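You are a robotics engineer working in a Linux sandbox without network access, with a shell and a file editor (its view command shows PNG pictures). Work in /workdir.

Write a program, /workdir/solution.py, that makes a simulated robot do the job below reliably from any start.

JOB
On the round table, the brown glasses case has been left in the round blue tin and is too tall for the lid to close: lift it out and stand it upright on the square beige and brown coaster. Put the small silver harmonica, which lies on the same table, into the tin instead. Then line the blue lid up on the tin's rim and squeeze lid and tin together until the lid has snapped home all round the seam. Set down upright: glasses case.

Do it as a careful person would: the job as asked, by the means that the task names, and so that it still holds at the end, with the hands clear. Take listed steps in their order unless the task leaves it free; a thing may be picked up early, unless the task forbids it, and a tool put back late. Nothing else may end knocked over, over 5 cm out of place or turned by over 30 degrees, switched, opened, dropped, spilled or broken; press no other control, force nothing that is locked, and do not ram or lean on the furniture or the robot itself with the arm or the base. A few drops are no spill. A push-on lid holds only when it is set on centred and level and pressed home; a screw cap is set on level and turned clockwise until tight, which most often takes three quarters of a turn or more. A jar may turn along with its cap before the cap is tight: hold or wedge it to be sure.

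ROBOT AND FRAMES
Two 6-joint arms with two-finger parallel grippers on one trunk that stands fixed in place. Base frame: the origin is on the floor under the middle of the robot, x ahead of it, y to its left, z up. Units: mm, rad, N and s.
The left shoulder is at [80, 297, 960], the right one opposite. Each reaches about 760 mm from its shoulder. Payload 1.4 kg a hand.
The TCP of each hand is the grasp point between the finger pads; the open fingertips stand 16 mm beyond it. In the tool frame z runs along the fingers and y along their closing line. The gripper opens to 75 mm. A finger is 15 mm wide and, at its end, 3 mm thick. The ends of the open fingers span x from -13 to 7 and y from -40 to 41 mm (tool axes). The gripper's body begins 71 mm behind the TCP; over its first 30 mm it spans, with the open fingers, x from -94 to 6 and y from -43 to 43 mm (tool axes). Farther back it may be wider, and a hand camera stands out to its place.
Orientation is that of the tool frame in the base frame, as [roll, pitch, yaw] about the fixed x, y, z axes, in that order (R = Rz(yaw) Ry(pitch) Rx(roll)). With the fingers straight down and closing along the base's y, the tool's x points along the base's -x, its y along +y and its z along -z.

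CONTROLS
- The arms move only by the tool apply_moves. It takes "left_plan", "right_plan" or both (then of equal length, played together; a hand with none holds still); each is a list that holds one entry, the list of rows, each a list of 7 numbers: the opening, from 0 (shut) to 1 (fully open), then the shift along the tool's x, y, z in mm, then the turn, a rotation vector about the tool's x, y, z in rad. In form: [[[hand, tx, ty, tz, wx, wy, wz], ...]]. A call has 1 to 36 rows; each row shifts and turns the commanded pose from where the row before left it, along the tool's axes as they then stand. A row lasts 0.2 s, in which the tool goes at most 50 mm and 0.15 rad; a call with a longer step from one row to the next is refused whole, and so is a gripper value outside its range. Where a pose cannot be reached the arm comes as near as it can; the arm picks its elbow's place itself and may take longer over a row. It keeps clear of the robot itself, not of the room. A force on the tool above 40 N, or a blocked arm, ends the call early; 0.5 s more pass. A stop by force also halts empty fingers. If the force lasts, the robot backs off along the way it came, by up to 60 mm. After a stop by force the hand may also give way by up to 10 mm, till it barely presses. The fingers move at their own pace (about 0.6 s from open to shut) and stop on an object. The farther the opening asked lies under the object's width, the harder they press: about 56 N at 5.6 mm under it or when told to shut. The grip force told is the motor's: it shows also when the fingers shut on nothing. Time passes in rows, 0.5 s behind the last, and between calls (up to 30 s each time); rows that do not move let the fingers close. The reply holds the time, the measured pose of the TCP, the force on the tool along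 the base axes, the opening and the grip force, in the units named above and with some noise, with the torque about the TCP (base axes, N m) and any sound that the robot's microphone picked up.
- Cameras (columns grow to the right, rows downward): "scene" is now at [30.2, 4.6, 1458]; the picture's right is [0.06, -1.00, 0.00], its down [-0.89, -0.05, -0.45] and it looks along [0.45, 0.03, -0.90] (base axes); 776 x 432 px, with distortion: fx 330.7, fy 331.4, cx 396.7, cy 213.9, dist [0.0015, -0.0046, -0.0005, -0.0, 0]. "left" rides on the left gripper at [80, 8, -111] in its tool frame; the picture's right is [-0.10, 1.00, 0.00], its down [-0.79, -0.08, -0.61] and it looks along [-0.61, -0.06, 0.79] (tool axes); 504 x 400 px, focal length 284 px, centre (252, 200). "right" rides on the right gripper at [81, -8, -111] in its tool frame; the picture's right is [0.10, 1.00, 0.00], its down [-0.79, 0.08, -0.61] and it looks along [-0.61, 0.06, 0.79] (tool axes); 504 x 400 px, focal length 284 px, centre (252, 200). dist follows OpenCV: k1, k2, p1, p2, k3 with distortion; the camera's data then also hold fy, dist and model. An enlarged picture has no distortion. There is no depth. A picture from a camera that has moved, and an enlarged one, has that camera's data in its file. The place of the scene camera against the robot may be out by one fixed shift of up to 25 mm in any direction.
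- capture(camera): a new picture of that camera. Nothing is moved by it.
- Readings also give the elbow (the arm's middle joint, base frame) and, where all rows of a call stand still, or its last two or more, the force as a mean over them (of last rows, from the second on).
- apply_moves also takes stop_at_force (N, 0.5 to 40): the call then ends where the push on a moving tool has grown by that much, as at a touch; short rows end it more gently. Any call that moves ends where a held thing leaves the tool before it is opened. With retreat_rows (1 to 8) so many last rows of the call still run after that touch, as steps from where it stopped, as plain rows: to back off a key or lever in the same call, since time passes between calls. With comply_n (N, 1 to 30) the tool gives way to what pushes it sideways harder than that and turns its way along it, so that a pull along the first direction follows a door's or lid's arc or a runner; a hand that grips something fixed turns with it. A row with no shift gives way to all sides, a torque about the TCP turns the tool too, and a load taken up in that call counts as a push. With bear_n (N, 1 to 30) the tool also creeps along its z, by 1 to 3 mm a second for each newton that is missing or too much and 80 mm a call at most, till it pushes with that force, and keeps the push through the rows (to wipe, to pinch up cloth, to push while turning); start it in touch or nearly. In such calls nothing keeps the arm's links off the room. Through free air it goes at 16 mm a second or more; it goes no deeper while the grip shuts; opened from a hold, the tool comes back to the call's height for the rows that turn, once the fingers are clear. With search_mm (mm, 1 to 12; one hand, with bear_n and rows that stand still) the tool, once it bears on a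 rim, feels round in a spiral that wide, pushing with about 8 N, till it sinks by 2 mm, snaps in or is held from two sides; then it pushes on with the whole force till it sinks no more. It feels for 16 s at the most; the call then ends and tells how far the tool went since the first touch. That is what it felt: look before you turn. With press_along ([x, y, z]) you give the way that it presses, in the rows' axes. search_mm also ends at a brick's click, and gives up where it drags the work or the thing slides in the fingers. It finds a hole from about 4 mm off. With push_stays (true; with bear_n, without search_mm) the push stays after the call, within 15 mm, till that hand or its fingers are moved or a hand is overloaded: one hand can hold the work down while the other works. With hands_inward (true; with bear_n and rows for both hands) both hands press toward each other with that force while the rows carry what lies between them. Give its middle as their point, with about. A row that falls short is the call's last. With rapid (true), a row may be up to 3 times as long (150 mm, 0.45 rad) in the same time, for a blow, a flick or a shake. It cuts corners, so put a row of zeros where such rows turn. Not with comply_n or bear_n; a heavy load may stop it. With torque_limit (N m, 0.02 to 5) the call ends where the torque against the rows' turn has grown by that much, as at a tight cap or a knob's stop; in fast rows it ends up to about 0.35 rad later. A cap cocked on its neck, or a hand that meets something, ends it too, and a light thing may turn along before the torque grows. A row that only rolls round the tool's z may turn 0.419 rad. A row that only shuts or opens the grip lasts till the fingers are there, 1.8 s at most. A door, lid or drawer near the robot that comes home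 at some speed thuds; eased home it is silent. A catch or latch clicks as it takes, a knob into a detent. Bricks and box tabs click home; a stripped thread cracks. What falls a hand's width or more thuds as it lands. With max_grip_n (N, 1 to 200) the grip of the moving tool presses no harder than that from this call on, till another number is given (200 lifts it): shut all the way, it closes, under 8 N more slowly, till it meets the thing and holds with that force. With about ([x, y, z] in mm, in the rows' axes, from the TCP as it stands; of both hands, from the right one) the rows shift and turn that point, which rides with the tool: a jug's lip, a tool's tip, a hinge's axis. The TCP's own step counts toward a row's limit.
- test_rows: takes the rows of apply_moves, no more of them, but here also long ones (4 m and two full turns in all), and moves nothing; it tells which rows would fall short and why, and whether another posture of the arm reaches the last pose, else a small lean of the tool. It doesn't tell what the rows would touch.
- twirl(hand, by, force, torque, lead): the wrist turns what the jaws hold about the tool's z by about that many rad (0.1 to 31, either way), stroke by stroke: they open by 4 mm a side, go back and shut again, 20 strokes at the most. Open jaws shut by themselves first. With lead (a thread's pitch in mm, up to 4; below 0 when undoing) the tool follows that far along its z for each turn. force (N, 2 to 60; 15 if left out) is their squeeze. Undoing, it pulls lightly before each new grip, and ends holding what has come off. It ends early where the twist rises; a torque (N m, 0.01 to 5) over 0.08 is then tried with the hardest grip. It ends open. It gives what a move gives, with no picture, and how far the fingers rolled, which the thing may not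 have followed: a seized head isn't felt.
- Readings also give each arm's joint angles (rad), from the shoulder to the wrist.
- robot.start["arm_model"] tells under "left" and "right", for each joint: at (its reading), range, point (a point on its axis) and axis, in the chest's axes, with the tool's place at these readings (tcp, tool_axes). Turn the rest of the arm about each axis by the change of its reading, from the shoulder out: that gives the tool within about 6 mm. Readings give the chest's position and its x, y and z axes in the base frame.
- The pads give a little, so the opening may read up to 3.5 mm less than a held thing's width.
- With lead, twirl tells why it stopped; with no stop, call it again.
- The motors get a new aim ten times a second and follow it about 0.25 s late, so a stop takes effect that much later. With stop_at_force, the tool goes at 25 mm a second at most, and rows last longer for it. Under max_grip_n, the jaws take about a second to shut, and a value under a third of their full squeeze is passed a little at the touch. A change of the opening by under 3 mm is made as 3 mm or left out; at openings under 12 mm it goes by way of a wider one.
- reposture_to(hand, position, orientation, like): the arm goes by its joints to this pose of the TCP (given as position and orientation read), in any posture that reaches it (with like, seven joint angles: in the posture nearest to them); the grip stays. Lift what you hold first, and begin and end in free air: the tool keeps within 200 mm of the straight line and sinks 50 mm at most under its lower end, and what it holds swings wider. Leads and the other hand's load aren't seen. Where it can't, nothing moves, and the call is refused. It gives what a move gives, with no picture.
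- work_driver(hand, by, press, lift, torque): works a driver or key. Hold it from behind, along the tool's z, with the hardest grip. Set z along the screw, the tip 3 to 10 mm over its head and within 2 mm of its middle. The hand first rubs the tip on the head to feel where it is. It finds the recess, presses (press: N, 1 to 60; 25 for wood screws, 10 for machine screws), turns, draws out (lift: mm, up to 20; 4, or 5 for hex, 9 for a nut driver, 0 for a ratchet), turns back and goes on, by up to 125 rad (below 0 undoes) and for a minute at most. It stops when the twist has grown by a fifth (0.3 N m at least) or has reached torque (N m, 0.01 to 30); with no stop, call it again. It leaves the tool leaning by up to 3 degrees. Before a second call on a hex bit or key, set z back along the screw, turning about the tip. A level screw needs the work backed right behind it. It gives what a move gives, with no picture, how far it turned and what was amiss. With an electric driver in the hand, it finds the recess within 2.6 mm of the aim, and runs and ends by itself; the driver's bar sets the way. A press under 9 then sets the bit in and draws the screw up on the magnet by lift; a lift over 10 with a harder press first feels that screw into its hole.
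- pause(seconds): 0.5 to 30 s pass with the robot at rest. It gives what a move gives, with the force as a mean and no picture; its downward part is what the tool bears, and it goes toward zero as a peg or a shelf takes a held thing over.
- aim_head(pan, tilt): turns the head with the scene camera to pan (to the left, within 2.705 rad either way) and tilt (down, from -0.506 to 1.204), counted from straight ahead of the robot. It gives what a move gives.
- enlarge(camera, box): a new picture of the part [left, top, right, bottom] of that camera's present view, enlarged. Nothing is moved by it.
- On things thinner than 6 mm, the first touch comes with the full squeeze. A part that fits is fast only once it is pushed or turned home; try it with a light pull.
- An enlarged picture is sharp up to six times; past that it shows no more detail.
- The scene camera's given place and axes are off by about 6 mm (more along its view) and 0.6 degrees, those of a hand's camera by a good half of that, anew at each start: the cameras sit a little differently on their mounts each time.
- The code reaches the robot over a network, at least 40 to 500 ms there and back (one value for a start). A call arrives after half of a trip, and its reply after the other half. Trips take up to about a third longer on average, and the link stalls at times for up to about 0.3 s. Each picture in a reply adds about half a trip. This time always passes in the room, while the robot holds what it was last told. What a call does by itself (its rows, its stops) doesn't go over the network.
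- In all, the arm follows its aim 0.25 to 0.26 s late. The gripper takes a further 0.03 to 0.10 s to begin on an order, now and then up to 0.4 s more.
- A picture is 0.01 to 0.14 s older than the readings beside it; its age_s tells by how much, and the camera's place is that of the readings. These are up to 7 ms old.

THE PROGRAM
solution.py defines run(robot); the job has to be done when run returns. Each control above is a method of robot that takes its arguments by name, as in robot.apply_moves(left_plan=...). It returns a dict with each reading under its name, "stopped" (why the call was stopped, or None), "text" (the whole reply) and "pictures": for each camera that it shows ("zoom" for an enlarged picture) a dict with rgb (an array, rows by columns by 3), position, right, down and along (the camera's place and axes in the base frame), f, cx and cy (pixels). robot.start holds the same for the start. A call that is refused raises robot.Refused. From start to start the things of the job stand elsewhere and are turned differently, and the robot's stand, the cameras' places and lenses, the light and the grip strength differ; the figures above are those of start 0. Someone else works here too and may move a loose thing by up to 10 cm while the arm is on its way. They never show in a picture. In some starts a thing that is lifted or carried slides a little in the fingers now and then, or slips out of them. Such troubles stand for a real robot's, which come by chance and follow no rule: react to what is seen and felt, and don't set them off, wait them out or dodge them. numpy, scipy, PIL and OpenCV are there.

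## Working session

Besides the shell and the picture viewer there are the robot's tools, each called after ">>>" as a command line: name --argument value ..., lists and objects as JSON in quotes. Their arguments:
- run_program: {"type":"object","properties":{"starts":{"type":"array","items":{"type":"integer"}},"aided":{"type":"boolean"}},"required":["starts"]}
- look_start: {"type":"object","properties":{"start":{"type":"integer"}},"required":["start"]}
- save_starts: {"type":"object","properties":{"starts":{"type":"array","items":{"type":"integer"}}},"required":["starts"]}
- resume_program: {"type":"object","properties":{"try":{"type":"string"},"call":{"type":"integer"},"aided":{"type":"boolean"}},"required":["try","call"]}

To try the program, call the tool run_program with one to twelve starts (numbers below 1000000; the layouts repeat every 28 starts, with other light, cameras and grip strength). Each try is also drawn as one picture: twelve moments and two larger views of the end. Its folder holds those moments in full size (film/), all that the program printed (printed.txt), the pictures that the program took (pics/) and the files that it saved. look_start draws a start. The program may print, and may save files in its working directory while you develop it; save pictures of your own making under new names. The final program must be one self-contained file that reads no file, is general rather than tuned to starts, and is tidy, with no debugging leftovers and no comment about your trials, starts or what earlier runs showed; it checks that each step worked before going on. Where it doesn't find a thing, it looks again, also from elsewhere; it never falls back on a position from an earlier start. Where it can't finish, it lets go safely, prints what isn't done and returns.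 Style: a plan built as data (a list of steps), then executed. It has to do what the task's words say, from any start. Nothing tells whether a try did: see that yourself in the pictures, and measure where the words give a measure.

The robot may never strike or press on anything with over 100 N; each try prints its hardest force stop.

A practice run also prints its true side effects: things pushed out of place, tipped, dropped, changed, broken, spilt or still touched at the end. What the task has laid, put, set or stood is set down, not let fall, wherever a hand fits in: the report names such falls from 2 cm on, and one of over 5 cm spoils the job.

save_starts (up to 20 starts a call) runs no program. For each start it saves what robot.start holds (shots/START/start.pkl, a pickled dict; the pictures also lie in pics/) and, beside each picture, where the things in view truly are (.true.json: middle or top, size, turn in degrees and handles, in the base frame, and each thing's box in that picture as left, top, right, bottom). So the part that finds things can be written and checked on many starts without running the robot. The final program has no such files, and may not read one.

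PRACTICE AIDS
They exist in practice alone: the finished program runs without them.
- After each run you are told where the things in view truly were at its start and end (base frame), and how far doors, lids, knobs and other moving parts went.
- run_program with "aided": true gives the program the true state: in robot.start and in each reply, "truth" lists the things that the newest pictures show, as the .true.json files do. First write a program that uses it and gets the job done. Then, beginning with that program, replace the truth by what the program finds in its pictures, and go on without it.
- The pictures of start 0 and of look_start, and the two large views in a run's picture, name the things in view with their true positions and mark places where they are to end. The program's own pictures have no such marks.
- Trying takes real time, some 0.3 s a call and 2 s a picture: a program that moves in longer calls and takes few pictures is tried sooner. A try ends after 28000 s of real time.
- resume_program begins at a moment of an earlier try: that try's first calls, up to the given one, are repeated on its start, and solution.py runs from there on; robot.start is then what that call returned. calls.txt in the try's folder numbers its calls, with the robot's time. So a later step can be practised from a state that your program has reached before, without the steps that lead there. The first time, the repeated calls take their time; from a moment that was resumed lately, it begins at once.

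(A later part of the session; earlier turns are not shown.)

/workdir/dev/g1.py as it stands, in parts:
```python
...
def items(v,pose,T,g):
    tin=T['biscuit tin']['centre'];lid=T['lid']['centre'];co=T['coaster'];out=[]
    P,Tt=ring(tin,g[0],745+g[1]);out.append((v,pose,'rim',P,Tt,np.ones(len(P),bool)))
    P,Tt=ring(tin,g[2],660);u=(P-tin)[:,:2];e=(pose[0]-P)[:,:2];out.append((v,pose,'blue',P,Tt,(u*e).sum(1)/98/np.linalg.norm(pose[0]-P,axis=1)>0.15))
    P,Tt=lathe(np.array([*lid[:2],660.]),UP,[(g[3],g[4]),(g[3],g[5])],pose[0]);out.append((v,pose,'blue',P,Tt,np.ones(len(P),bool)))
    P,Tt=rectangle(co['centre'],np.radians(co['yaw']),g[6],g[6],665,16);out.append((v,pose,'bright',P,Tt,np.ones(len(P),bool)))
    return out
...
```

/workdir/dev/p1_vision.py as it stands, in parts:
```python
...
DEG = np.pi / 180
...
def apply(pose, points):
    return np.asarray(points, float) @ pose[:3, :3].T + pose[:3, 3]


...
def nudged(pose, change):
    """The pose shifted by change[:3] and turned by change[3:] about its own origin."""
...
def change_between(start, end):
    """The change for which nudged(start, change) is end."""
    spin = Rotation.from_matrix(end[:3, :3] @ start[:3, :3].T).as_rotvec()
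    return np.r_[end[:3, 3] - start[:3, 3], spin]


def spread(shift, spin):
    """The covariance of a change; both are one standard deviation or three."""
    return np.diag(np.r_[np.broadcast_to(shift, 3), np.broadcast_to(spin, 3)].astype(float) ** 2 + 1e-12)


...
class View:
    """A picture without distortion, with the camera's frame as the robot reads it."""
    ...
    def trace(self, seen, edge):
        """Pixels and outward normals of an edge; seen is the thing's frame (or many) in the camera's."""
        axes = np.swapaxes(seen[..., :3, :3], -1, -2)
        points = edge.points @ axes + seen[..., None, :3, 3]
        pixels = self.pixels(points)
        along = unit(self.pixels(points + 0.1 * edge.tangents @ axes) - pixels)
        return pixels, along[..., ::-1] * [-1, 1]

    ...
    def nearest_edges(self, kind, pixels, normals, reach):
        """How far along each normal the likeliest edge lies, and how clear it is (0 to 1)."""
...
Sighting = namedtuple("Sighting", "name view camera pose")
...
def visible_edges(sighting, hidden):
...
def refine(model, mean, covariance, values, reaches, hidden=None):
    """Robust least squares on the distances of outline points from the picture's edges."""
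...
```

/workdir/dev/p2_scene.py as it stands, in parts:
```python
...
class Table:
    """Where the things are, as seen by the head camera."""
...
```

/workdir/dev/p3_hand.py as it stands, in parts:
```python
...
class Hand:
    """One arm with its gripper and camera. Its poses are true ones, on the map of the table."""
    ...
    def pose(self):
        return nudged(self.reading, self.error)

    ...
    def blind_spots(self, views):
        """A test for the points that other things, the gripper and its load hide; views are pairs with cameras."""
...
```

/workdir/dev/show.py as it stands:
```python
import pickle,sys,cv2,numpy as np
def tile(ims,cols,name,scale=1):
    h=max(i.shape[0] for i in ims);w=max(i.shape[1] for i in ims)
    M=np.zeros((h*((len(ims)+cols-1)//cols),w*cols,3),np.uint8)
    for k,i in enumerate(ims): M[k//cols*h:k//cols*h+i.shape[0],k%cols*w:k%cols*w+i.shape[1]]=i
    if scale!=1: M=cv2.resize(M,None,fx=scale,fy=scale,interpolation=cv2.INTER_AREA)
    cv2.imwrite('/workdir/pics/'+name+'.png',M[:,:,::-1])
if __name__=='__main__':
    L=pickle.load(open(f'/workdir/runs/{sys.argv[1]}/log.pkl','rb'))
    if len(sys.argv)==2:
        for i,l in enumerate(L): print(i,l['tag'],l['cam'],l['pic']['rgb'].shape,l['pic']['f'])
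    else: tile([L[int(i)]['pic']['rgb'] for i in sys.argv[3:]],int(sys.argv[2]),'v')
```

View /workdir/pics/v.png

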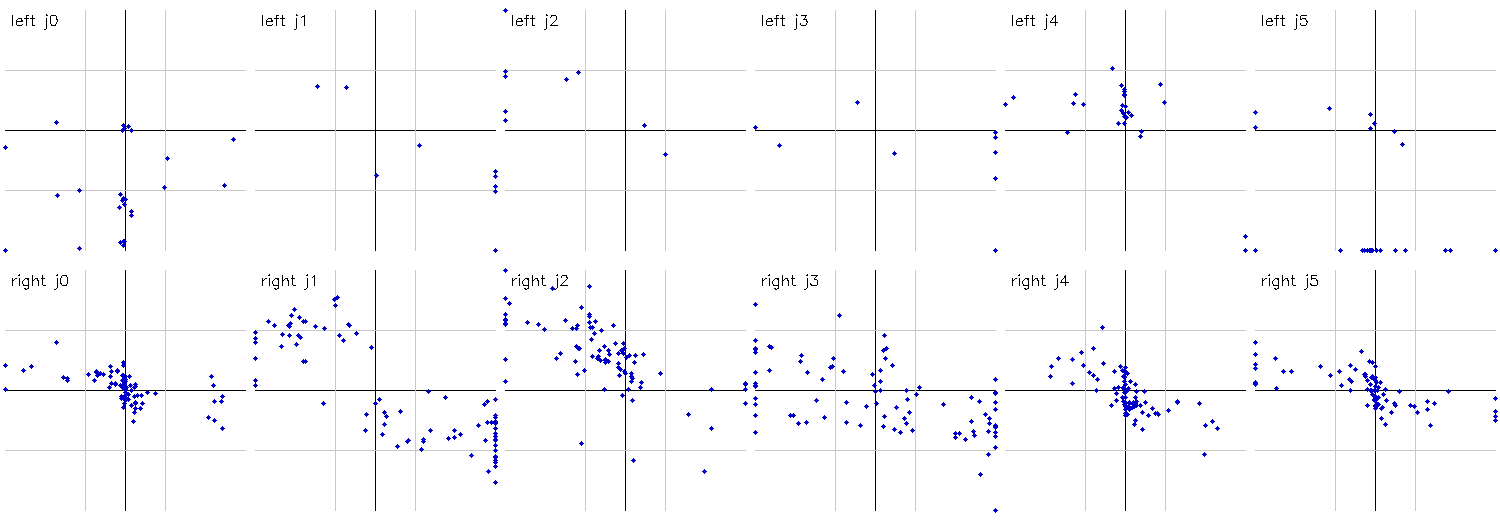

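```bash
cd /workdir/dev; cat > replay.py <<'E'
# offline: rebuild (view, reading, state) for each hand capture in a run
import pickle,glob,os
def load_run(tag):
    run=glob.glob('/workdir/runs/'+tag+'*')[0]
    return run,pickle.load(open(run+'/log.pkl','rb'))
def states(run): return sorted((int(f.split('state')[-1][:-4]),f) for f in glob.glob(run+'/state*.pkl'))
E
cat > g7.py <<'E'
exec(open('p1_vision.py').read()+open('p2_scene.py').read()+open('p3_hand.py').read())
from replay import *
import re
np.set_printoptions(precision=2,suppress=True,linewidth=170)
run,L=load_run('010');S=states(run)
poses,camera,lens,hs=pickle.load(open(S[1][1],'rb'))
T=Table.__new__(Table);T.poses=poses;T.camera=camera;poses.pop('harmonica')
errs=[np.array(l.split('err [')[1].split(']')[0].split(),float)*[1,1,1,DEG,DEG,DEG] for l in open(run+'/printed.txt') if l.startswith(' look#')]
ids=[int(l.split('#')[1].split()[0]) for l in open(run+'/printed.txt') if l.startswith(' look#')]
V=[];k=0
for n,kw,r,_ in L:
    if n=='apply_moves': last=r
    if n=='capture':
        if ids[k] in (2,5,6,7,8,10,19,20,21,31,32,33,34,36,37,38,12,23):
            h=Hand.__new__(Hand);h.__dict__.update(hs[1]);h.table=T;h.reply=last;h.error=errs[k];h.load='harmonica' if h.gap<30 else None
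            v=View(r['pictures']['right']);V.append((ids[k],h,v,h.blind_spots([(v,h.pose@h.mount)])))
        k+=1
def profile(p):
    R,zb,h0,H,pw,e=p
    r=np.r_[R-e,np.linspace(90,0,10)]
    return np.array([(R,zb),(R,h0-e),(R-0.3*e,h0-0.3*e)]+[(x,h0+(H-h0)*(1-(x/(R-e))**pw)) for x in r])
def cost(p,say=False):
    global LID_PROFILE
    LID_PROFILE=profile(p);tot=0
    for i,h,v,hid in V:
        rd=h.reading
        m=lambda x:[Sighting(n,v,nudged(rd,x)@h.mount,q) for n,q in poses.items()]
        f=refine(m,h.error,spread(5,1.5*DEG),h.error,(8,5,3),hid);c=0;N=0
        for s in m(f.values):
            if s.name=='table': continue
            for e in visible_edges(s,hid):
                px,nn=v.trace(inv(s.camera)@s.pose,e);o,cl=v.nearest_edges(e.kind,px,nn,10);c+=np.sum(np.log1p((o/1.0)**2)*(cl>0.3)+2*(cl<=0.3));N+=len(o)
        tot+=c/N
        if say: print(i,round(c/N,2),f.matched.get('lid'),f.visible.get('lid'),f.values[:3])
    return tot/len(V)
p=np.array([100.7,1.4,13.5,19.,2.,2.]);best=cost(p);print(best)
for it,sc in enumerate((2,1,1,0.5)):
    for j,st in enumerate((0.3,0.5,0.5,0.7,0.3,0.7)):
        for sg in (1,-1):
            while True:
                q=p.copy();q[j]+=sg*st*sc;c=cost(q) if q[5]>=0 and q[4]>0.5 else 9
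                if c<best: p,best=q,c
                else: break
    print(p,best,flush=True)
cost(p,True);print(profile(p).T)
E
time python3 g7.py
```

```text
1.0064586228667698
[101.9   1.4  16.5  19.    2.    3.4] 0.7613271794969241
[101.9   1.4  17.5  19.    2.    4.1] 0.7088790487556659
[100.7   0.9  18.   19.    2.    4.1] 0.6287065049457559
[100.55   1.15  18.25  19.     2.     4.1 ] 0.62145303459169
2 0.34 60 60 [ 13.54 -12.32  13.82]
5 0.32 10 10 [11.88 -3.74 -2.66]
6 0.3 32 32 [ 18.08 -16.13  -3.78]
7 0.34 25 26 [ 19.71 -18.93  -3.37]
8 0.51 25 27 [ 18.1  -17.48  -2.65]
10 1.14 13 25 [ 18.42 -16.4   -2.07]
12 0.28 65 65 [ 14.72 -14.37  14.37]
19 0.32 33 34 [ 17.16 -17.07  -3.58]
20 0.44 23 25 [ 18.35 -18.1   -3.2 ]
21 1.24 11 26 [ 17.72 -15.09  -0.48]
23 0.29 65 65 [ 15.36 -15.17  13.82]
31 0.35 30 31 [ 18.39 -17.87  -3.87]
32 0.38 23 25 [ 19.57 -18.89  -3.17]
33 0.69 23 26 [ 18.5  -18.25  -2.91]
34 0.53 24 26 [ 17.88 -17.66  -2.74]
36 1.24 11 26 [ 13.98 -11.34  -1.67]
37 1.16 11 26 [ 13.75 -10.75  -2.32]
38 1.3 11 25 [ 12.87 -11.34  -2.53]
[[100.55 100.55  99.32  96.45  90.    80.    70.    60.    50.    40.    30.    20.    10.     0.  ]
 [  1.15  14.15  17.02  18.25  18.35  18.48  18.6   18.71  18.8   18.87  18.93  18.97  18.99  19.  ]]
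real	0m15.326s
user	0m15.295s
sys	0m0.184s
```

```bash
cd /workdir/dev; python3 - <<'E'
s=open('g7.py').read()
s=s[:s.index("p=np.array([100.7")]
exec(s)
from show import tile
ims=[]
for i,h,v,hid in V:
    if i in (10,8):
        rd=h.reading;m=lambda x:[Sighting(n,v,nudged(rd,x)@h.mount,q) for n,q in poses.items()]
        f=refine(m,h.error,spread(5,1.5*DEG),h.error,(8,5,3),hid)
        im=cv2.resize(v.rgb[:260],None,fx=2.6,fy=2.6,interpolation=cv2.INTER_CUBIC)
        for s_ in m(f.values):
            for e in visible_edges(s_,hid):
                for u,w in v.trace(inv(s_.camera)@s_.pose,e)[0]: cv2.circle(im,(int((u+.5)*2.6),int((w+.5)*2.6)),2,(255,0,0),-1)
        ims.append(im);print(apply(inv(poses['lid']),s_.camera[:3,3]))
tile(ims,1,'v',0.9)
E
```

```text
[-146.16  -62.63  124.77]
[-146.17  -57.61   98.26]
```

View /workdir/pics/v.png

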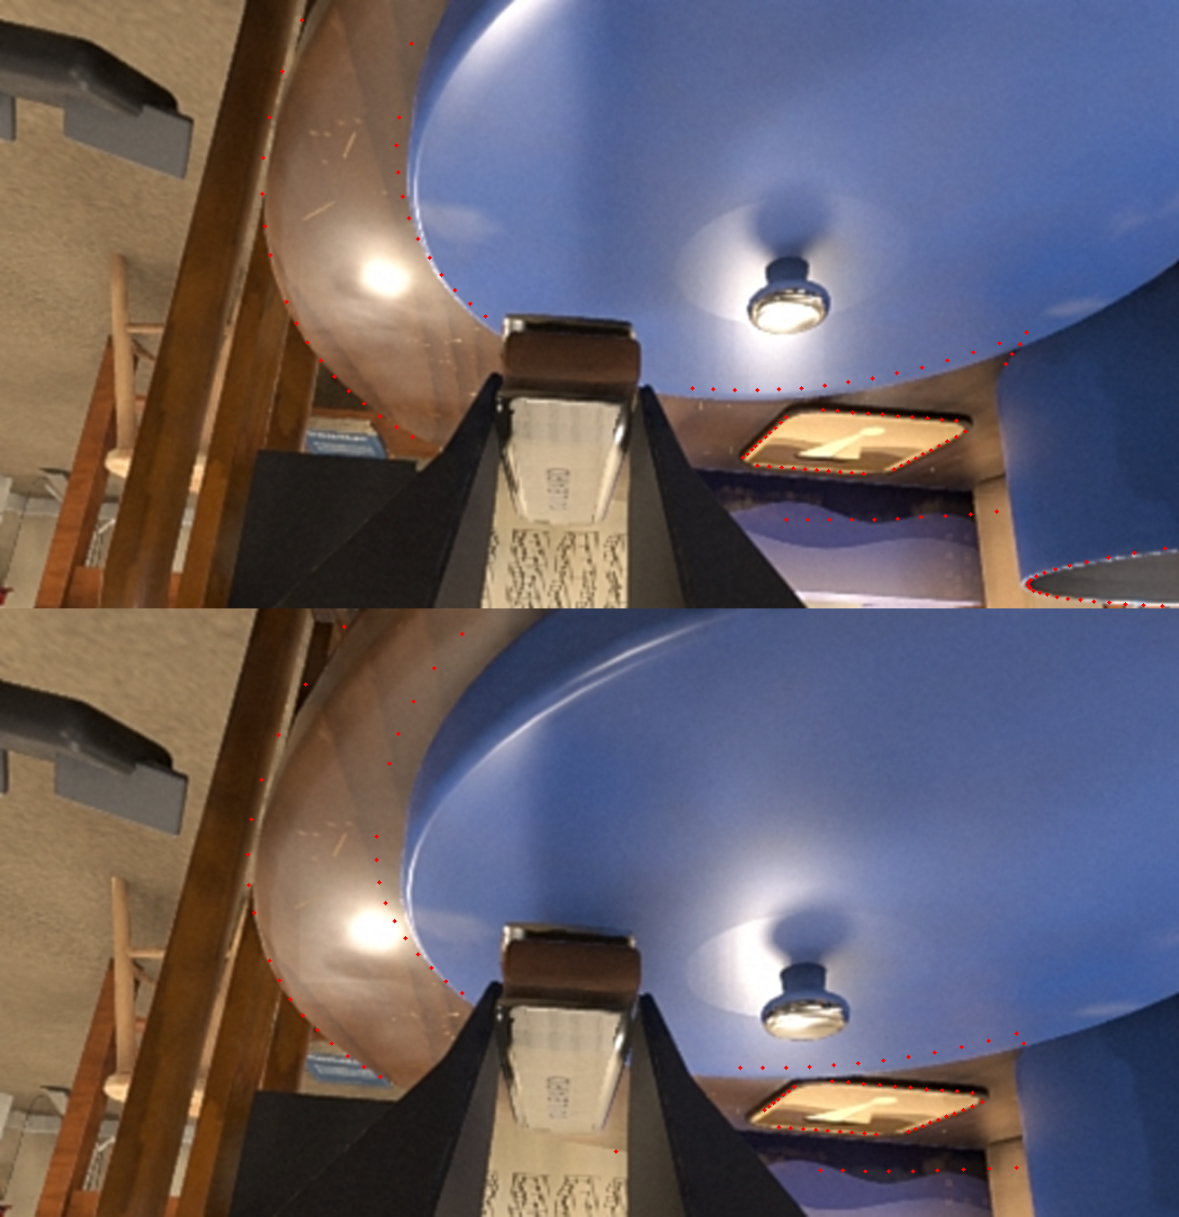

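```bash
cd /workdir/dev; python3 - <<'E'
s=open('g7.py').read()
s=s[:s.index("p=np.array([100.7")]
exec(s)
def vec(v): return np.r_[v[:3], np.degrees(v[3:])]
for i,h,v,hid in V:
    if i in (2,6,7,8,10,21,36):
        rd=h.reading
        print(i,vec(h.error),v.focal,vec(change_between(rd@hs[1]['mount'],v.camera)))
        for names in (('lid',),('coaster','tin','table'),('lid','coaster','tin','table')):
            m=lambda x:[Sighting(n,v,nudged(rd,x)@h.mount,poses[n]) for n in names]
            f=refine(m,h.error,spread(15,3*DEG),h.error,(30,24,16,12,8,5,3,3),hid)
            print('    ',vec(f.values),{str(n):(f.matched[n],f.visible[n]) for n in f.matched})
print({k:v for k,v in L[[n for n,_,_,_ in L].index('capture')][2]['pictures']['right'].items() if k!='rgb'})
E
```

```text
2 [14.2 -9.6 11.7 -4.1  4.3 -0.9] 284.0 [-1.37 -5.06  7.56 -0.14  0.    0.09]
     [11.86 -9.72 11.35 -4.41  3.86 -0.79] {'lid': (60, 60)}
     [18.71 -9.26 16.73 -4.41  5.04 -0.56] {'tin': (28, 28), 'table': (33, 36), 'coaster': (35, 40)}
     [ 13.91 -13.89  11.63  -3.5    4.32  -0.56] {'coaster': (35, 40), 'tin': (24, 28), 'table': (35, 36), 'lid': (58, 60)}
6 [ 16.6 -12.9  -3.7  -4.    5.5   0. ] 284.0 [-9.67 -4.34  2.02 -0.18  0.06  0.04]
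     [ 17.67 -17.62  -7.13  -3.22   5.86  -0.07] {'lid': (33, 33)}
     [ 20.37 -13.92  -2.1   -3.83   6.03   0.36] {'tin': (14, 23), 'table': (19, 29), 'coaster': (40, 40)}
     [ 13.26 -18.38  -6.99  -3.22   4.77   0.71] {'coaster': (30, 40), 'tin': (13, 24), 'table': (17, 30), 'lid': (33, 33)}
7 [ 16.9 -13.8  -3.8  -3.8   5.1  -0.9] 284.0 [-9.7  -4.39  1.75 -0.21  0.1  -0.09]
     [ 15.74 -17.86  -4.64  -4.03   5.7   -0.91] {'lid': (26, 26)}
     [ 21.45 -17.03  -1.8   -3.92   5.69   0.42] {'tin': (19, 23), 'table': (18, 27), 'coaster': (40, 40)}
     [ 19.53 -17.05  -3.03  -3.75   5.33   0.14] {'coaster': (40, 40), 'tin': (22, 23), 'table': (21, 28), 'lid': (6, 27)}
8 [ 16.4 -12.4  -3.   -3.6   5.1  -0.5] 284.0 [-10.03  -4.71   2.39  -0.1    0.05  -0.02]
     [ 14.66 -16.28  -3.64  -3.79   5.99  -0.49] {'lid': (26, 27)}
     [ 18.62 -14.75  -1.36  -3.65   5.55   0.45] {'tin': (20, 26), 'table': (23, 27), 'coaster': (40, 40)}
     [ 16.11 -18.15  -3.8   -2.98   5.32   0.79] {'coaster': (34, 40), 'tin': (25, 27), 'table': (19, 26), 'lid': (13, 27)}
10 [ 15.8 -11.4  -1.7  -3.7   5.4  -0.6] 284.0 [-9.7  -4.78  2.22 -0.17  0.09  0.03]
     [ 14.2  -16.95  -4.08  -3.52   6.23  -0.6 ] {'lid': (25, 26)}
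     [ 24.63 -19.05   0.87  -3.36   6.79   2.13] {'tin': (12, 22), 'table': (20, 29), 'coaster': (33, 34)}
     [ 16.51 -18.36  -5.17  -3.34   4.17   1.15] {'coaster': (21, 36), 'tin': (12, 22), 'table': (21, 26), 'lid': (11, 26)}
21 [ 14.9 -11.3  -1.4  -3.5   5.4  -0.9] 284.0 [-9.6  -4.81  2.64 -0.13  0.11  0.01]
     [ 14.   -16.87  -3.79  -3.52   6.14  -0.97] {'lid': (25, 27)}
     [ 16.46 -11.87   0.68  -3.91   5.83  -0.39] {'tin': (14, 22), 'table': (22, 30), 'coaster': (25, 31)}
     [ 19.35 -19.28  -7.27  -2.9    4.22   0.47] {'coaster': (19, 33), 'tin': (8, 21), 'table': (21, 31), 'lid': (15, 25)}
36 [ 13.9 -10.4  -1.7  -3.5   5.1  -1.2] 284.0 [-9.76 -4.38  2.26 -0.1  -0.02 -0.02]
     [ 14.45 -16.68  -4.02  -3.29   5.94  -1.3 ] {'lid': (25, 26)}
     [ 17.02 -11.58   0.11  -3.78   5.45  -0.38] {'tin': (15, 20), 'table': (20, 27), 'coaster': (26, 36)}
     [ 16.49 -17.95  -4.22  -3.18   4.12   0.93] {'coaster': (20, 36), 'tin': (14, 20), 'table': (20, 27), 'lid': (12, 26)}
{'position': array([ 310.1, -101.7, 1027.3]), 'right': array([-0.71,  0.71,  0.02]), 'down': array([0.61, 0.6 , 0.52]), 'along': array([ 0.36,  0.38, -0.86]), 'f': 284.0, 'cx': 252.0, 'cy': 200.0, 'age_s': 0.1}
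```

```bash
cd /workdir/dev && ls -la && cat p1_vision.py
```

```text
total 840
drwxr-xr-x 2 agent agent   4096 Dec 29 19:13 .
drwxr-xr-x 8 agent agent   4096 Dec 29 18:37 ..
-rw-r--r-- 1 agent agent   1002 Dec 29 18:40 a1.py
-rw-r--r-- 1 agent agent   1548 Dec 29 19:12 a2.py
-rwxr-xr-x 1 agent agent    323 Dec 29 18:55 build.sh
-rw-r--r-- 1 agent agent   5019 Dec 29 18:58 dbg.py
-rw-r--r-- 1 agent agent   1259 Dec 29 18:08 e1.py
-rw-r--r-- 1 agent agent   1641 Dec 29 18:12 e2.py
-rw-r--r-- 1 agent agent   2420 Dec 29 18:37 e3.py
-rw-r--r-- 1 agent agent   1450 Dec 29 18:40 e4.py
-rw-r--r-- 1 agent agent    871 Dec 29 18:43 e5.py
-rw-r--r-- 1 agent agent    889 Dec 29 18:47 e6.py
-rw-r--r-- 1 agent agent    158 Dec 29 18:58 ed.py
-rw-r--r-- 1 agent agent    543 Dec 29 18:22 fake.py
-rw-r--r-- 1 agent agent   1480 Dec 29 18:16 g1.py
-rw-r--r-- 1 agent agent   2900 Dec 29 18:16 g2.py
-rw-r--r-- 1 agent agent    733 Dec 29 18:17 g3.py
-rw-r--r-- 1 agent agent   1005 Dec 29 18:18 g4.py
-rw-r--r-- 1 agent agent   1916 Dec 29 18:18 g5.py
-rw-r--r-- 1 agent agent   3114 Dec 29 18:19 g6.py
-rw-r--r-- 1 agent agent   2270 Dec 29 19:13 g7.py
-rw-r--r-- 1 agent agent   1970 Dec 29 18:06 kin0.py
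-rw-r--r-- 1 agent agent   1209 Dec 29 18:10 ov.py
-rw-r--r-- 1 agent agent  16426 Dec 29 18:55 p1_vision.py
-rw-r--r-- 1 agent agent  13130 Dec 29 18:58 p2_scene.py
-rw-r--r-- 1 agent agent  11490 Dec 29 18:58 p3_hand.py
-rw-r--r-- 1 agent agent  12720 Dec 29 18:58 p4_job.py
-rw-r--r-- 1 agent agent 636944 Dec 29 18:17 poses.pkl
-rw-r--r-- 1 agent agent    979 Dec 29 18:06 r1.py
-rw-r--r-- 1 agent agent   2226 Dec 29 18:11 r2.py
-rw-r--r-- 1 agent agent    320 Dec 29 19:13 replay.py
-rw-r--r-- 1 agent agent    300 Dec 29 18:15 s2.py
-rw-r--r-- 1 agent agent    736 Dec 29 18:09 show.py
-rw-r--r-- 1 agent agent    298 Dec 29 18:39 t.py
-rw-r--r-- 1 agent agent    753 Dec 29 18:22 t1.py
-rw-r--r-- 1 agent agent    422 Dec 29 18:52 t2.py
-rw-r--r-- 1 agent agent   1235 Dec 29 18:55 t3.py
-rw-r--r-- 1 agent agent   1025 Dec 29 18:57 t4.py
-rw-r--r-- 1 agent agent   5098 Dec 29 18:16 vis.py
-rw-r--r-- 1 agent agent   2509 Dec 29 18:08 xlib.py
"""Swap the glasses case in the tin for the harmonica, then close the tin.

The things are found by fitting their outlines to edges in the pictures. The head camera
maps the table; each hand measures its own true pose against that map before it acts.
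Units are mm, rad and N. A frame is a 4 x 4 matrix; a thing's origin is the middle of its foot.
"""
import re
from collections import namedtuple
from contextlib import contextmanager

import cv2
import numpy as np
from numpy.linalg import inv, norm
from scipy.linalg import block_diag
from scipy.spatial.transform import Rotation

DEG = np.pi / 180
UP = np.array([0.0, 0.0, 1.0])
FLAT = np.array([1.0, 1.0, 0.0])

TABLE_RADIUS = 260.0
TIN_RADIUS, TIN_HEIGHT, TIN_FLOOR = 97.3, 85.0, 4.0
LID_RADIUS, LID_SKIRT, LID_DOME, LID_HEIGHT, KNOB_WIDTH = 100.7, 12.7, 20.0, 34.0, 20.0
LID_PROFILE = np.array([(LID_RADIUS, 1.4), (LID_RADIUS, LID_SKIRT), (29.0, LID_DOME)])
LID_SEAT = 72.0
COASTER_FACE, COASTER_HEIGHT = 90.4, 5.0
CASE_SIZE = np.array([76.0, 44.0, 90.0])
HARMONICA_SIZE = np.array([102.0, 28.0, 21.0])
FULL_GAP = 75.0


class Trouble(Exception):
    """A step did not work out as expected."""


# ---------------------------------------------------------------------------- geometry

def frame(position=(0, 0, 0), axes=None):
    result = np.eye(4)
    result[:3, 3] = position
    if axes is not None:
        result[:3, :3] = axes
    return result


def turn(vector):
    return Rotation.from_rotvec(vector).as_matrix()


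def standing(position, yaw=0.0):
    return frame(position, turn(UP * yaw))


def yaw_of(pose):
    return np.arctan2(pose[1, 0], pose[0, 0])


def lean_of(pose):
    return np.arccos(np.clip(pose[2, 2], -1, 1))


def apply(pose, points):
    return np.asarray(points, float) @ pose[:3, :3].T + pose[:3, 3]


def shifted(pose, shift):
    return frame(shift) @ pose


def nudged(pose, change):
    """The pose shifted by change[:3] and turned by change[3:] about its own origin."""
    change = np.asarray(change, float)
    result = np.tile(pose, change.shape[:-1] + (1, 1))
    result[..., :3, 3] += change[..., :3]
    result[..., :3, :3] = turn(change[..., 3:]) @ pose[:3, :3]
    return result


def change_between(start, end):
    """The change for which nudged(start, change) is end."""
    spin = Rotation.from_matrix(end[:3, :3] @ start[:3, :3].T).as_rotvec()
    return np.r_[end[:3, 3] - start[:3, 3], spin]


def spread(shift, spin):
    """The covariance of a change; both are one standard deviation or three."""
    return np.diag(np.r_[np.broadcast_to(shift, 3), np.broadcast_to(spin, 3)].astype(float) ** 2 + 1e-12)


def unit(vectors):
    return vectors / (norm(vectors, axis=-1, keepdims=True) + 1e-12)


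def compass(count):
    angles = np.linspace(0, 2 * np.pi, count, endpoint=False)
    return np.c_[np.cos(angles), np.sin(angles), np.zeros(count)]


# ---------------------------------------------------------------------------- outlines
# An outline is what an eye at a given place (in the thing's frame) sees of a thing: edges,
# each with its kind of contrast, its points, their tangents and the model's slack in mm.

Edge = namedtuple("Edge", "kind points tangents slack")


def polyline(corners, counts):
    points, tangents = [], []
    for start, end, count in zip(corners, corners[1:], counts):
        points.append(start + np.linspace(0.14, 0.86, count)[:, None] * (end - start))
        tangents.append(np.tile(unit(end - start), (count, 1)))
    return np.vstack(points), np.vstack(tangents)


def rectangle(length, width, height, counts):
    signs = np.array([(1, -1, 1), (1, 1, 1), (-1, 1, 1), (-1, -1, 1), (1, -1, 1)])
    return polyline(signs * [length / 2, width / 2, height], counts * 2)


def lathe(profile, eye, count=72):
    out = compass(count)
    points = profile[None, :, :1] * out[:, None] + profile[None, :, 1:] * UP
    rays = points - eye
    widest = np.argmax(np.einsum("ijk,ik->ij", rays, out) / np.abs(rays[..., 2]), axis=1)
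    return points[np.arange(count), widest], np.cross(UP, out)


def silhouette(cloud, eye, count=48):
    ahead = unit(cloud.mean(0) - eye)
    across = unit(np.cross(ahead, [0.3, 1.0, 0.1]))
    rays = cloud - eye
    flat = 1000 * np.c_[rays @ across, rays @ np.cross(ahead, across)] / (rays @ ahead)[:, None]
    hull = cv2.convexHull(flat.astype(np.float32), returnPoints=False, clockwise=True)[:, 0]
    hull = np.r_[hull, hull[0]]
    way = np.r_[0, np.cumsum(norm(np.diff(flat[hull], axis=0), axis=1))]
    marks = np.linspace(0, way[-1], count, endpoint=False)

    def at(place):
        return np.array([np.interp(place, way[:-1], axis, period=way[-1]) for axis in cloud[hull[:-1]].T]).T

    return at(marks), unit(at(marks + way[-1] / 100) - at(marks - way[-1] / 100))


def rounded_box(size, radius):
    index = np.arange(600) + 0.5
    height = 1 - index / 300
    ring = np.sqrt(1 - height ** 2)
    ball = np.c_[ring * np.cos(2.39996 * index), ring * np.sin(2.39996 * index), height]
    return np.sign(ball) * (np.array(size) / 2 - radius) + radius * ball + UP * size[2] / 2


CASE_SKIN = rounded_box((81.0, 47.0, 93.0), 21.0)


def dome_height(radius):
    return np.interp(radius, *LID_PROFILE[:0:-1].T)


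def tin_outline(eye):
    out = compass(72)
    along = np.cross(UP, out)
    near = np.sum(out * unit(eye - TIN_RADIUS * out), axis=1) > 0.15
    return [Edge("rim", TIN_RADIUS * out + UP * TIN_HEIGHT, along, 0.3),
            Edge("blue", TIN_RADIUS * out[near], along[near], 0.4)]


def lid_outline(eye):
    return [Edge("blue", *lathe(LID_PROFILE, eye), 0.4)]


def table_outline(eye):
    profile = np.array([(TABLE_RADIUS - 2, 0.0), (TABLE_RADIUS + 2, -8.0), (TABLE_RADIUS - 2, -16.0)])
    return [Edge("any", *lathe(profile, eye, 96), 2.0)]


def coaster_outline(eye):
    return [Edge("bright", *rectangle(COASTER_FACE, COASTER_FACE, COASTER_HEIGHT, [10, 10]), 0.4)]


def harmonica_outline(eye):
    return [Edge("bright", *rectangle(98.0, 25.0, 18.5, [6, 12]), 1.5)]


def case_outline(eye):
    return [Edge("brown", *silhouette(CASE_SKIN, eye), 1.5)]


def fingers_outline(eye):
    """The tips of the fully open fingers, in the tool frame."""
    corners = np.array([(-29.8, 37.5, -15), (-5.7, 37.5, 15.7), (6.3, 37.5, 16), (6.3, 40.3, 16), (6.3, 44.7, -8)])
    return [Edge("any", *polyline(corners * [1, side, 1], [12, 6, 4, 10]), 0.2) for side in (1, -1)]


OUTLINES = {"table": table_outline, "tin": tin_outline, "lid": lid_outline, "coaster": coaster_outline,
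            "harmonica": harmonica_outline, "case": case_outline, "fingers": fingers_outline}


# ---------------------------------------------------------------------------- pictures

# For each kind of edge: the channel that falls across it, outward, and by how much at least.
CONTRASTS = {"blue": ("blue", 0.12), "bright": ("red", 0.18), "brown": ("brown", 0.06)}
DIRECTIONS = 16


class View:
    """A picture without distortion, with the camera's frame as the robot reads it."""

    def __init__(self, picture):
        axes = np.array([picture["right"], picture["down"], picture["along"]], float).T
        self.camera = frame(picture["position"], Rotation.from_matrix(axes).as_matrix())
        self.focal = picture["f"]
        self.centre = np.array([picture["cx"], picture["cy"]]) - 0.5
        self.rgb = np.asarray(picture["rgb"])
        self.size = np.array(self.rgb.shape[1::-1])
        smooth = cv2.GaussianBlur(self.rgb.astype(np.float32), (0, 0), 0.7) + 12
        red, green, blue = np.log(smooth).transpose(2, 0, 1)
        self.channels = {"light": np.log(smooth.mean(2)), "red": np.ascontiguousarray(red),
                         "blue": blue - red, "brown": red - green}
        self.maps = {}

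    def pixels(self, points):
        """Where points given in the camera's frame show."""
        return self.centre + self.focal * points[..., :2] / np.maximum(points[..., 2:], 1)

    def inside(self, pixels):
        return np.all((pixels > 4) & (pixels < self.size - 5), axis=-1)

    def mask(self, corners, margin):
        """The pixels that a convex solid covers, given its corners in the camera's frame."""
        mask = np.zeros(self.rgb.shape[:2], np.uint8)
        cv2.fillConvexPoly(mask, cv2.convexHull(self.pixels(corners).astype(np.int32)), 1)
        return cv2.dilate(mask, np.ones((2 * margin + 1,) * 2)) > 0

    def trace(self, seen, edge):
        """Pixels and outward normals of an edge; seen is the thing's frame (or many) in the camera's."""
        axes = np.swapaxes(seen[..., :3, :3], -1, -2)
        points = edge.points @ axes + seen[..., None, :3, 3]
        pixels = self.pixels(points)
        along = unit(self.pixels(points + 0.1 * edge.tangents @ axes) - pixels)
        return pixels, along[..., ::-1] * [-1, 1]

    def sample(self, channel, pixels):
        pixels = pixels.astype(np.float32)
        return cv2.remap(self.channels[channel], pixels[..., 0], pixels[..., 1], cv2.INTER_LINEAR,
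                         borderMode=cv2.BORDER_REPLICATE)

    def nearest_edges(self, kind, pixels, normals, reach):
        """How far along each normal the likeliest edge lies, and how clear it is (0 to 1)."""
        steps = np.arange(-reach - 3, reach + 3.01, 0.5)
        line = pixels[:, None] + steps[None, :, None] * normals[:, None]
        side = 1.5 * normals[:, None, ::-1] * [1, -1]

        def profile(channel):
            return sum(self.sample(channel, line + k * side) for k in (-1, 0, 1)) / 3

        def fall(channel, least):
            values = profile(channel)
            return (values[:, 4:-8] - values[:, 8:-4]) / least

        strength = fall(*CONTRASTS[kind]) if kind in CONTRASTS else np.hypot(fall("light", 0.15), fall("blue", 0.12))
        if kind == "rim":
            light = profile("light")
            ridge = light[:, 6:-6] - np.maximum(light[:, 2:-10], light[:, 10:-2])
            strength = 0.3 * strength + np.maximum(ridge / 0.1, 0)
        steps, rows = steps[6:-6], np.arange(len(pixels))
        best = np.argmax(np.minimum(strength, 2 + 0.3 * strength) * np.exp(-0.5 * (steps / reach) ** 2), axis=1)
        for _ in range(3):
            middle = np.clip(best, 1, len(steps) - 2)
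            before, peak, after = (strength[rows, middle + k] for k in (-1, 0, 1))
            best = middle - 1 + np.argmax([before, peak, after], axis=0)
        fine = np.clip(0.5 * (after - before) / np.maximum(2 * peak - before - after, 1e-6), -1, 1)
        return steps[middle] + 0.5 * fine, np.clip(peak - 0.4, 0, 1)

    def edge_map(self, kind):
        """For each direction, at half size: how clear an edge of this kind lies close by (0 to 1)."""
        if kind not in self.maps:
            def falls(channel, least):
                slope = [cv2.Sobel(self.channels[channel], cv2.CV_32F, *order) / 4 for order in ((1, 0), (0, 1))]
                floor = 0.6 * np.hypot(*slope)
                return np.array([cv2.threshold(-float(x) * slope[0] - float(y) * slope[1] - floor, 0, 0, cv2.THRESH_TOZERO)[1]
                                 for x, y, _ in compass(DIRECTIONS)]) / (0.4 * least)

            if kind in CONTRASTS:
                layers = falls(*CONTRASTS[kind])
            else:
                layers = np.maximum(falls("light", 0.15), falls("blue", 0.12))
                layers = np.maximum(layers, np.roll(layers, DIRECTIONS // 2, axis=0))
            self.maps[kind] = np.array([
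                cv2.GaussianBlur(cv2.dilate(np.clip(cv2.blur(layer, (2, 2)) - 0.4, 0, 1), np.ones((5, 5)))[::2, ::2], (0, 0), 1)
                for layer in layers])
        return self.maps[kind]

    def support(self, seen, edge):
        """For many frames of a thing in the camera's: how well the picture bears out each point of an edge."""
        pixels, normals = self.trace(seen, edge)
        direction = np.round(np.arctan2(normals[..., 1], normals[..., 0]) * DIRECTIONS / (2 * np.pi)).astype(int)
        cells = np.round(np.clip(pixels, 0, self.size - 2) / 2).astype(int)
        values = self.edge_map(edge.kind)[direction % DIRECTIONS, cells[..., 1], cells[..., 0]]
        return np.where(self.inside(pixels), values, 0.25)


# ---------------------------------------------------------------------------- fitting
# A model maps unknowns (one vector, or many as rows) to a list of sightings.

Sighting = namedtuple("Sighting", "name view camera pose")
Fit = namedtuple("Fit", "values covariance matched visible")


def visible_edges(sighting, hidden):
    seen = inv(sighting.camera) @ sighting.pose
    edges = []
    for edge in OUTLINES[sighting.name](inv(seen)[:3, 3]):
        if len(edge.points):
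            keep = sighting.view.inside(sighting.view.trace(seen, edge)[0])
            if hidden:
                keep &= ~hidden(sighting, apply(sighting.pose, edge.points))
            if keep.any():
                edges.append(edge._replace(points=edge.points[keep], tangents=edge.tangents[keep]))
    return edges


def refine(model, mean, covariance, values, reaches, hidden=None):
    """Robust least squares on the distances of outline points from the picture's edges."""
    stiffness = inv(covariance)
    steps = 1e-3 * np.sqrt(np.diag(covariance))
    for reach in reaches:
        parts, names = [], []
        varied = model(values + np.diag(steps))
        for sighting, other in zip(model(values), varied):
            view, seen = sighting.view, inv(sighting.camera) @ sighting.pose
            for edge in visible_edges(sighting, hidden):
                pixels, normals = view.trace(seen, edge)
                slack = np.hypot(0.8, edge.slack * view.focal / apply(seen, edge.points)[:, 2])
                offsets, clarity = view.nearest_edges(edge.kind, pixels, normals, int(max(reach, 2 * slack.mean())))
                moved = view.trace(inv(other.camera) @ other.pose, edge)[0] - pixels
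                parts.append(np.c_[offsets, clarity, slack, np.sum(moved * normals, axis=-1).T / steps])
                names += [sighting.name] * len(pixels)
        if not parts:
            return Fit(mean, covariance, {}, {})
        data = np.vstack(parts)
        (offsets, clarity, slack), slopes = data[:, :3].T, data[:, 3:]
        change = np.zeros(len(values))
        for width in np.geomspace(reach / 2, reach / 6, 5):
            scale = np.maximum(width, slack)
            weights = clarity / (scale + (offsets - slopes @ change) ** 2 / scale) ** 2
            normal = slopes.T @ (slopes * weights[:, None]) + stiffness
            change = np.linalg.solve(normal, slopes.T @ (weights * offsets) + stiffness @ (mean - values))
        values = values + change
    good = (np.abs(offsets - slopes @ change) < 1.6 * slack) & (clarity > 0.3)
    names = np.array(names)
    return Fit(values, inv(normal), {name: int(good[names == name].sum()) for name in set(names)},
               {name: int(np.sum(names == name)) for name in set(names)})


def support(model, values, centre, hidden=None):
    """How many outline points the pictures bear out for each row of values, and of how many."""
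    total, count = np.zeros(len(values)), 0
    for sighting, many in zip(model(centre), model(values)):
        seen = inv(many.camera) @ many.pose
        for edge in visible_edges(sighting, hidden):
            total += sighting.view.support(seen, edge).sum(-1)
            count += len(edge.points)
    return total, count


def search(model, mean, covariance, hidden=None, draws=2500):
    """Draw guesses from the prior, breed the best of them and refine a few distinct ones."""
    random = np.random.default_rng(0)
    root = np.linalg.cholesky(covariance)
    guesses = random.normal(size=(draws, len(mean))) * 1.2
    for width in (0.45, 0.2, 0.0):
        scores = support(model, mean + guesses @ root.T, mean, hidden)[0] - 0.3 * np.sum(guesses ** 2, axis=1)
        best = guesses[np.argsort(-scores)[:40]]
        guesses = np.vstack([best, np.repeat(best, 25, axis=0) + width * random.normal(size=(1000, len(mean)))])
    starts = [np.zeros(len(mean)), best[0], best[np.argmax(norm(best - best[0], axis=1))]]
    fits = [refine(model, mean, covariance, mean + root @ start, (8, 5, 4, 3, 3), hidden) for start in starts]
    return max(fits, key=lambda fit: sum(fit.matched.values()) - 0.3 * norm(inv(root) @ (fit.values - mean)) ** 2)


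def share(fit, name):
    """The part of a thing's visible outline that a fit matched."""
    return fit.matched.get(name, 0) / max(fit.visible.get(name, 0), 1)
```

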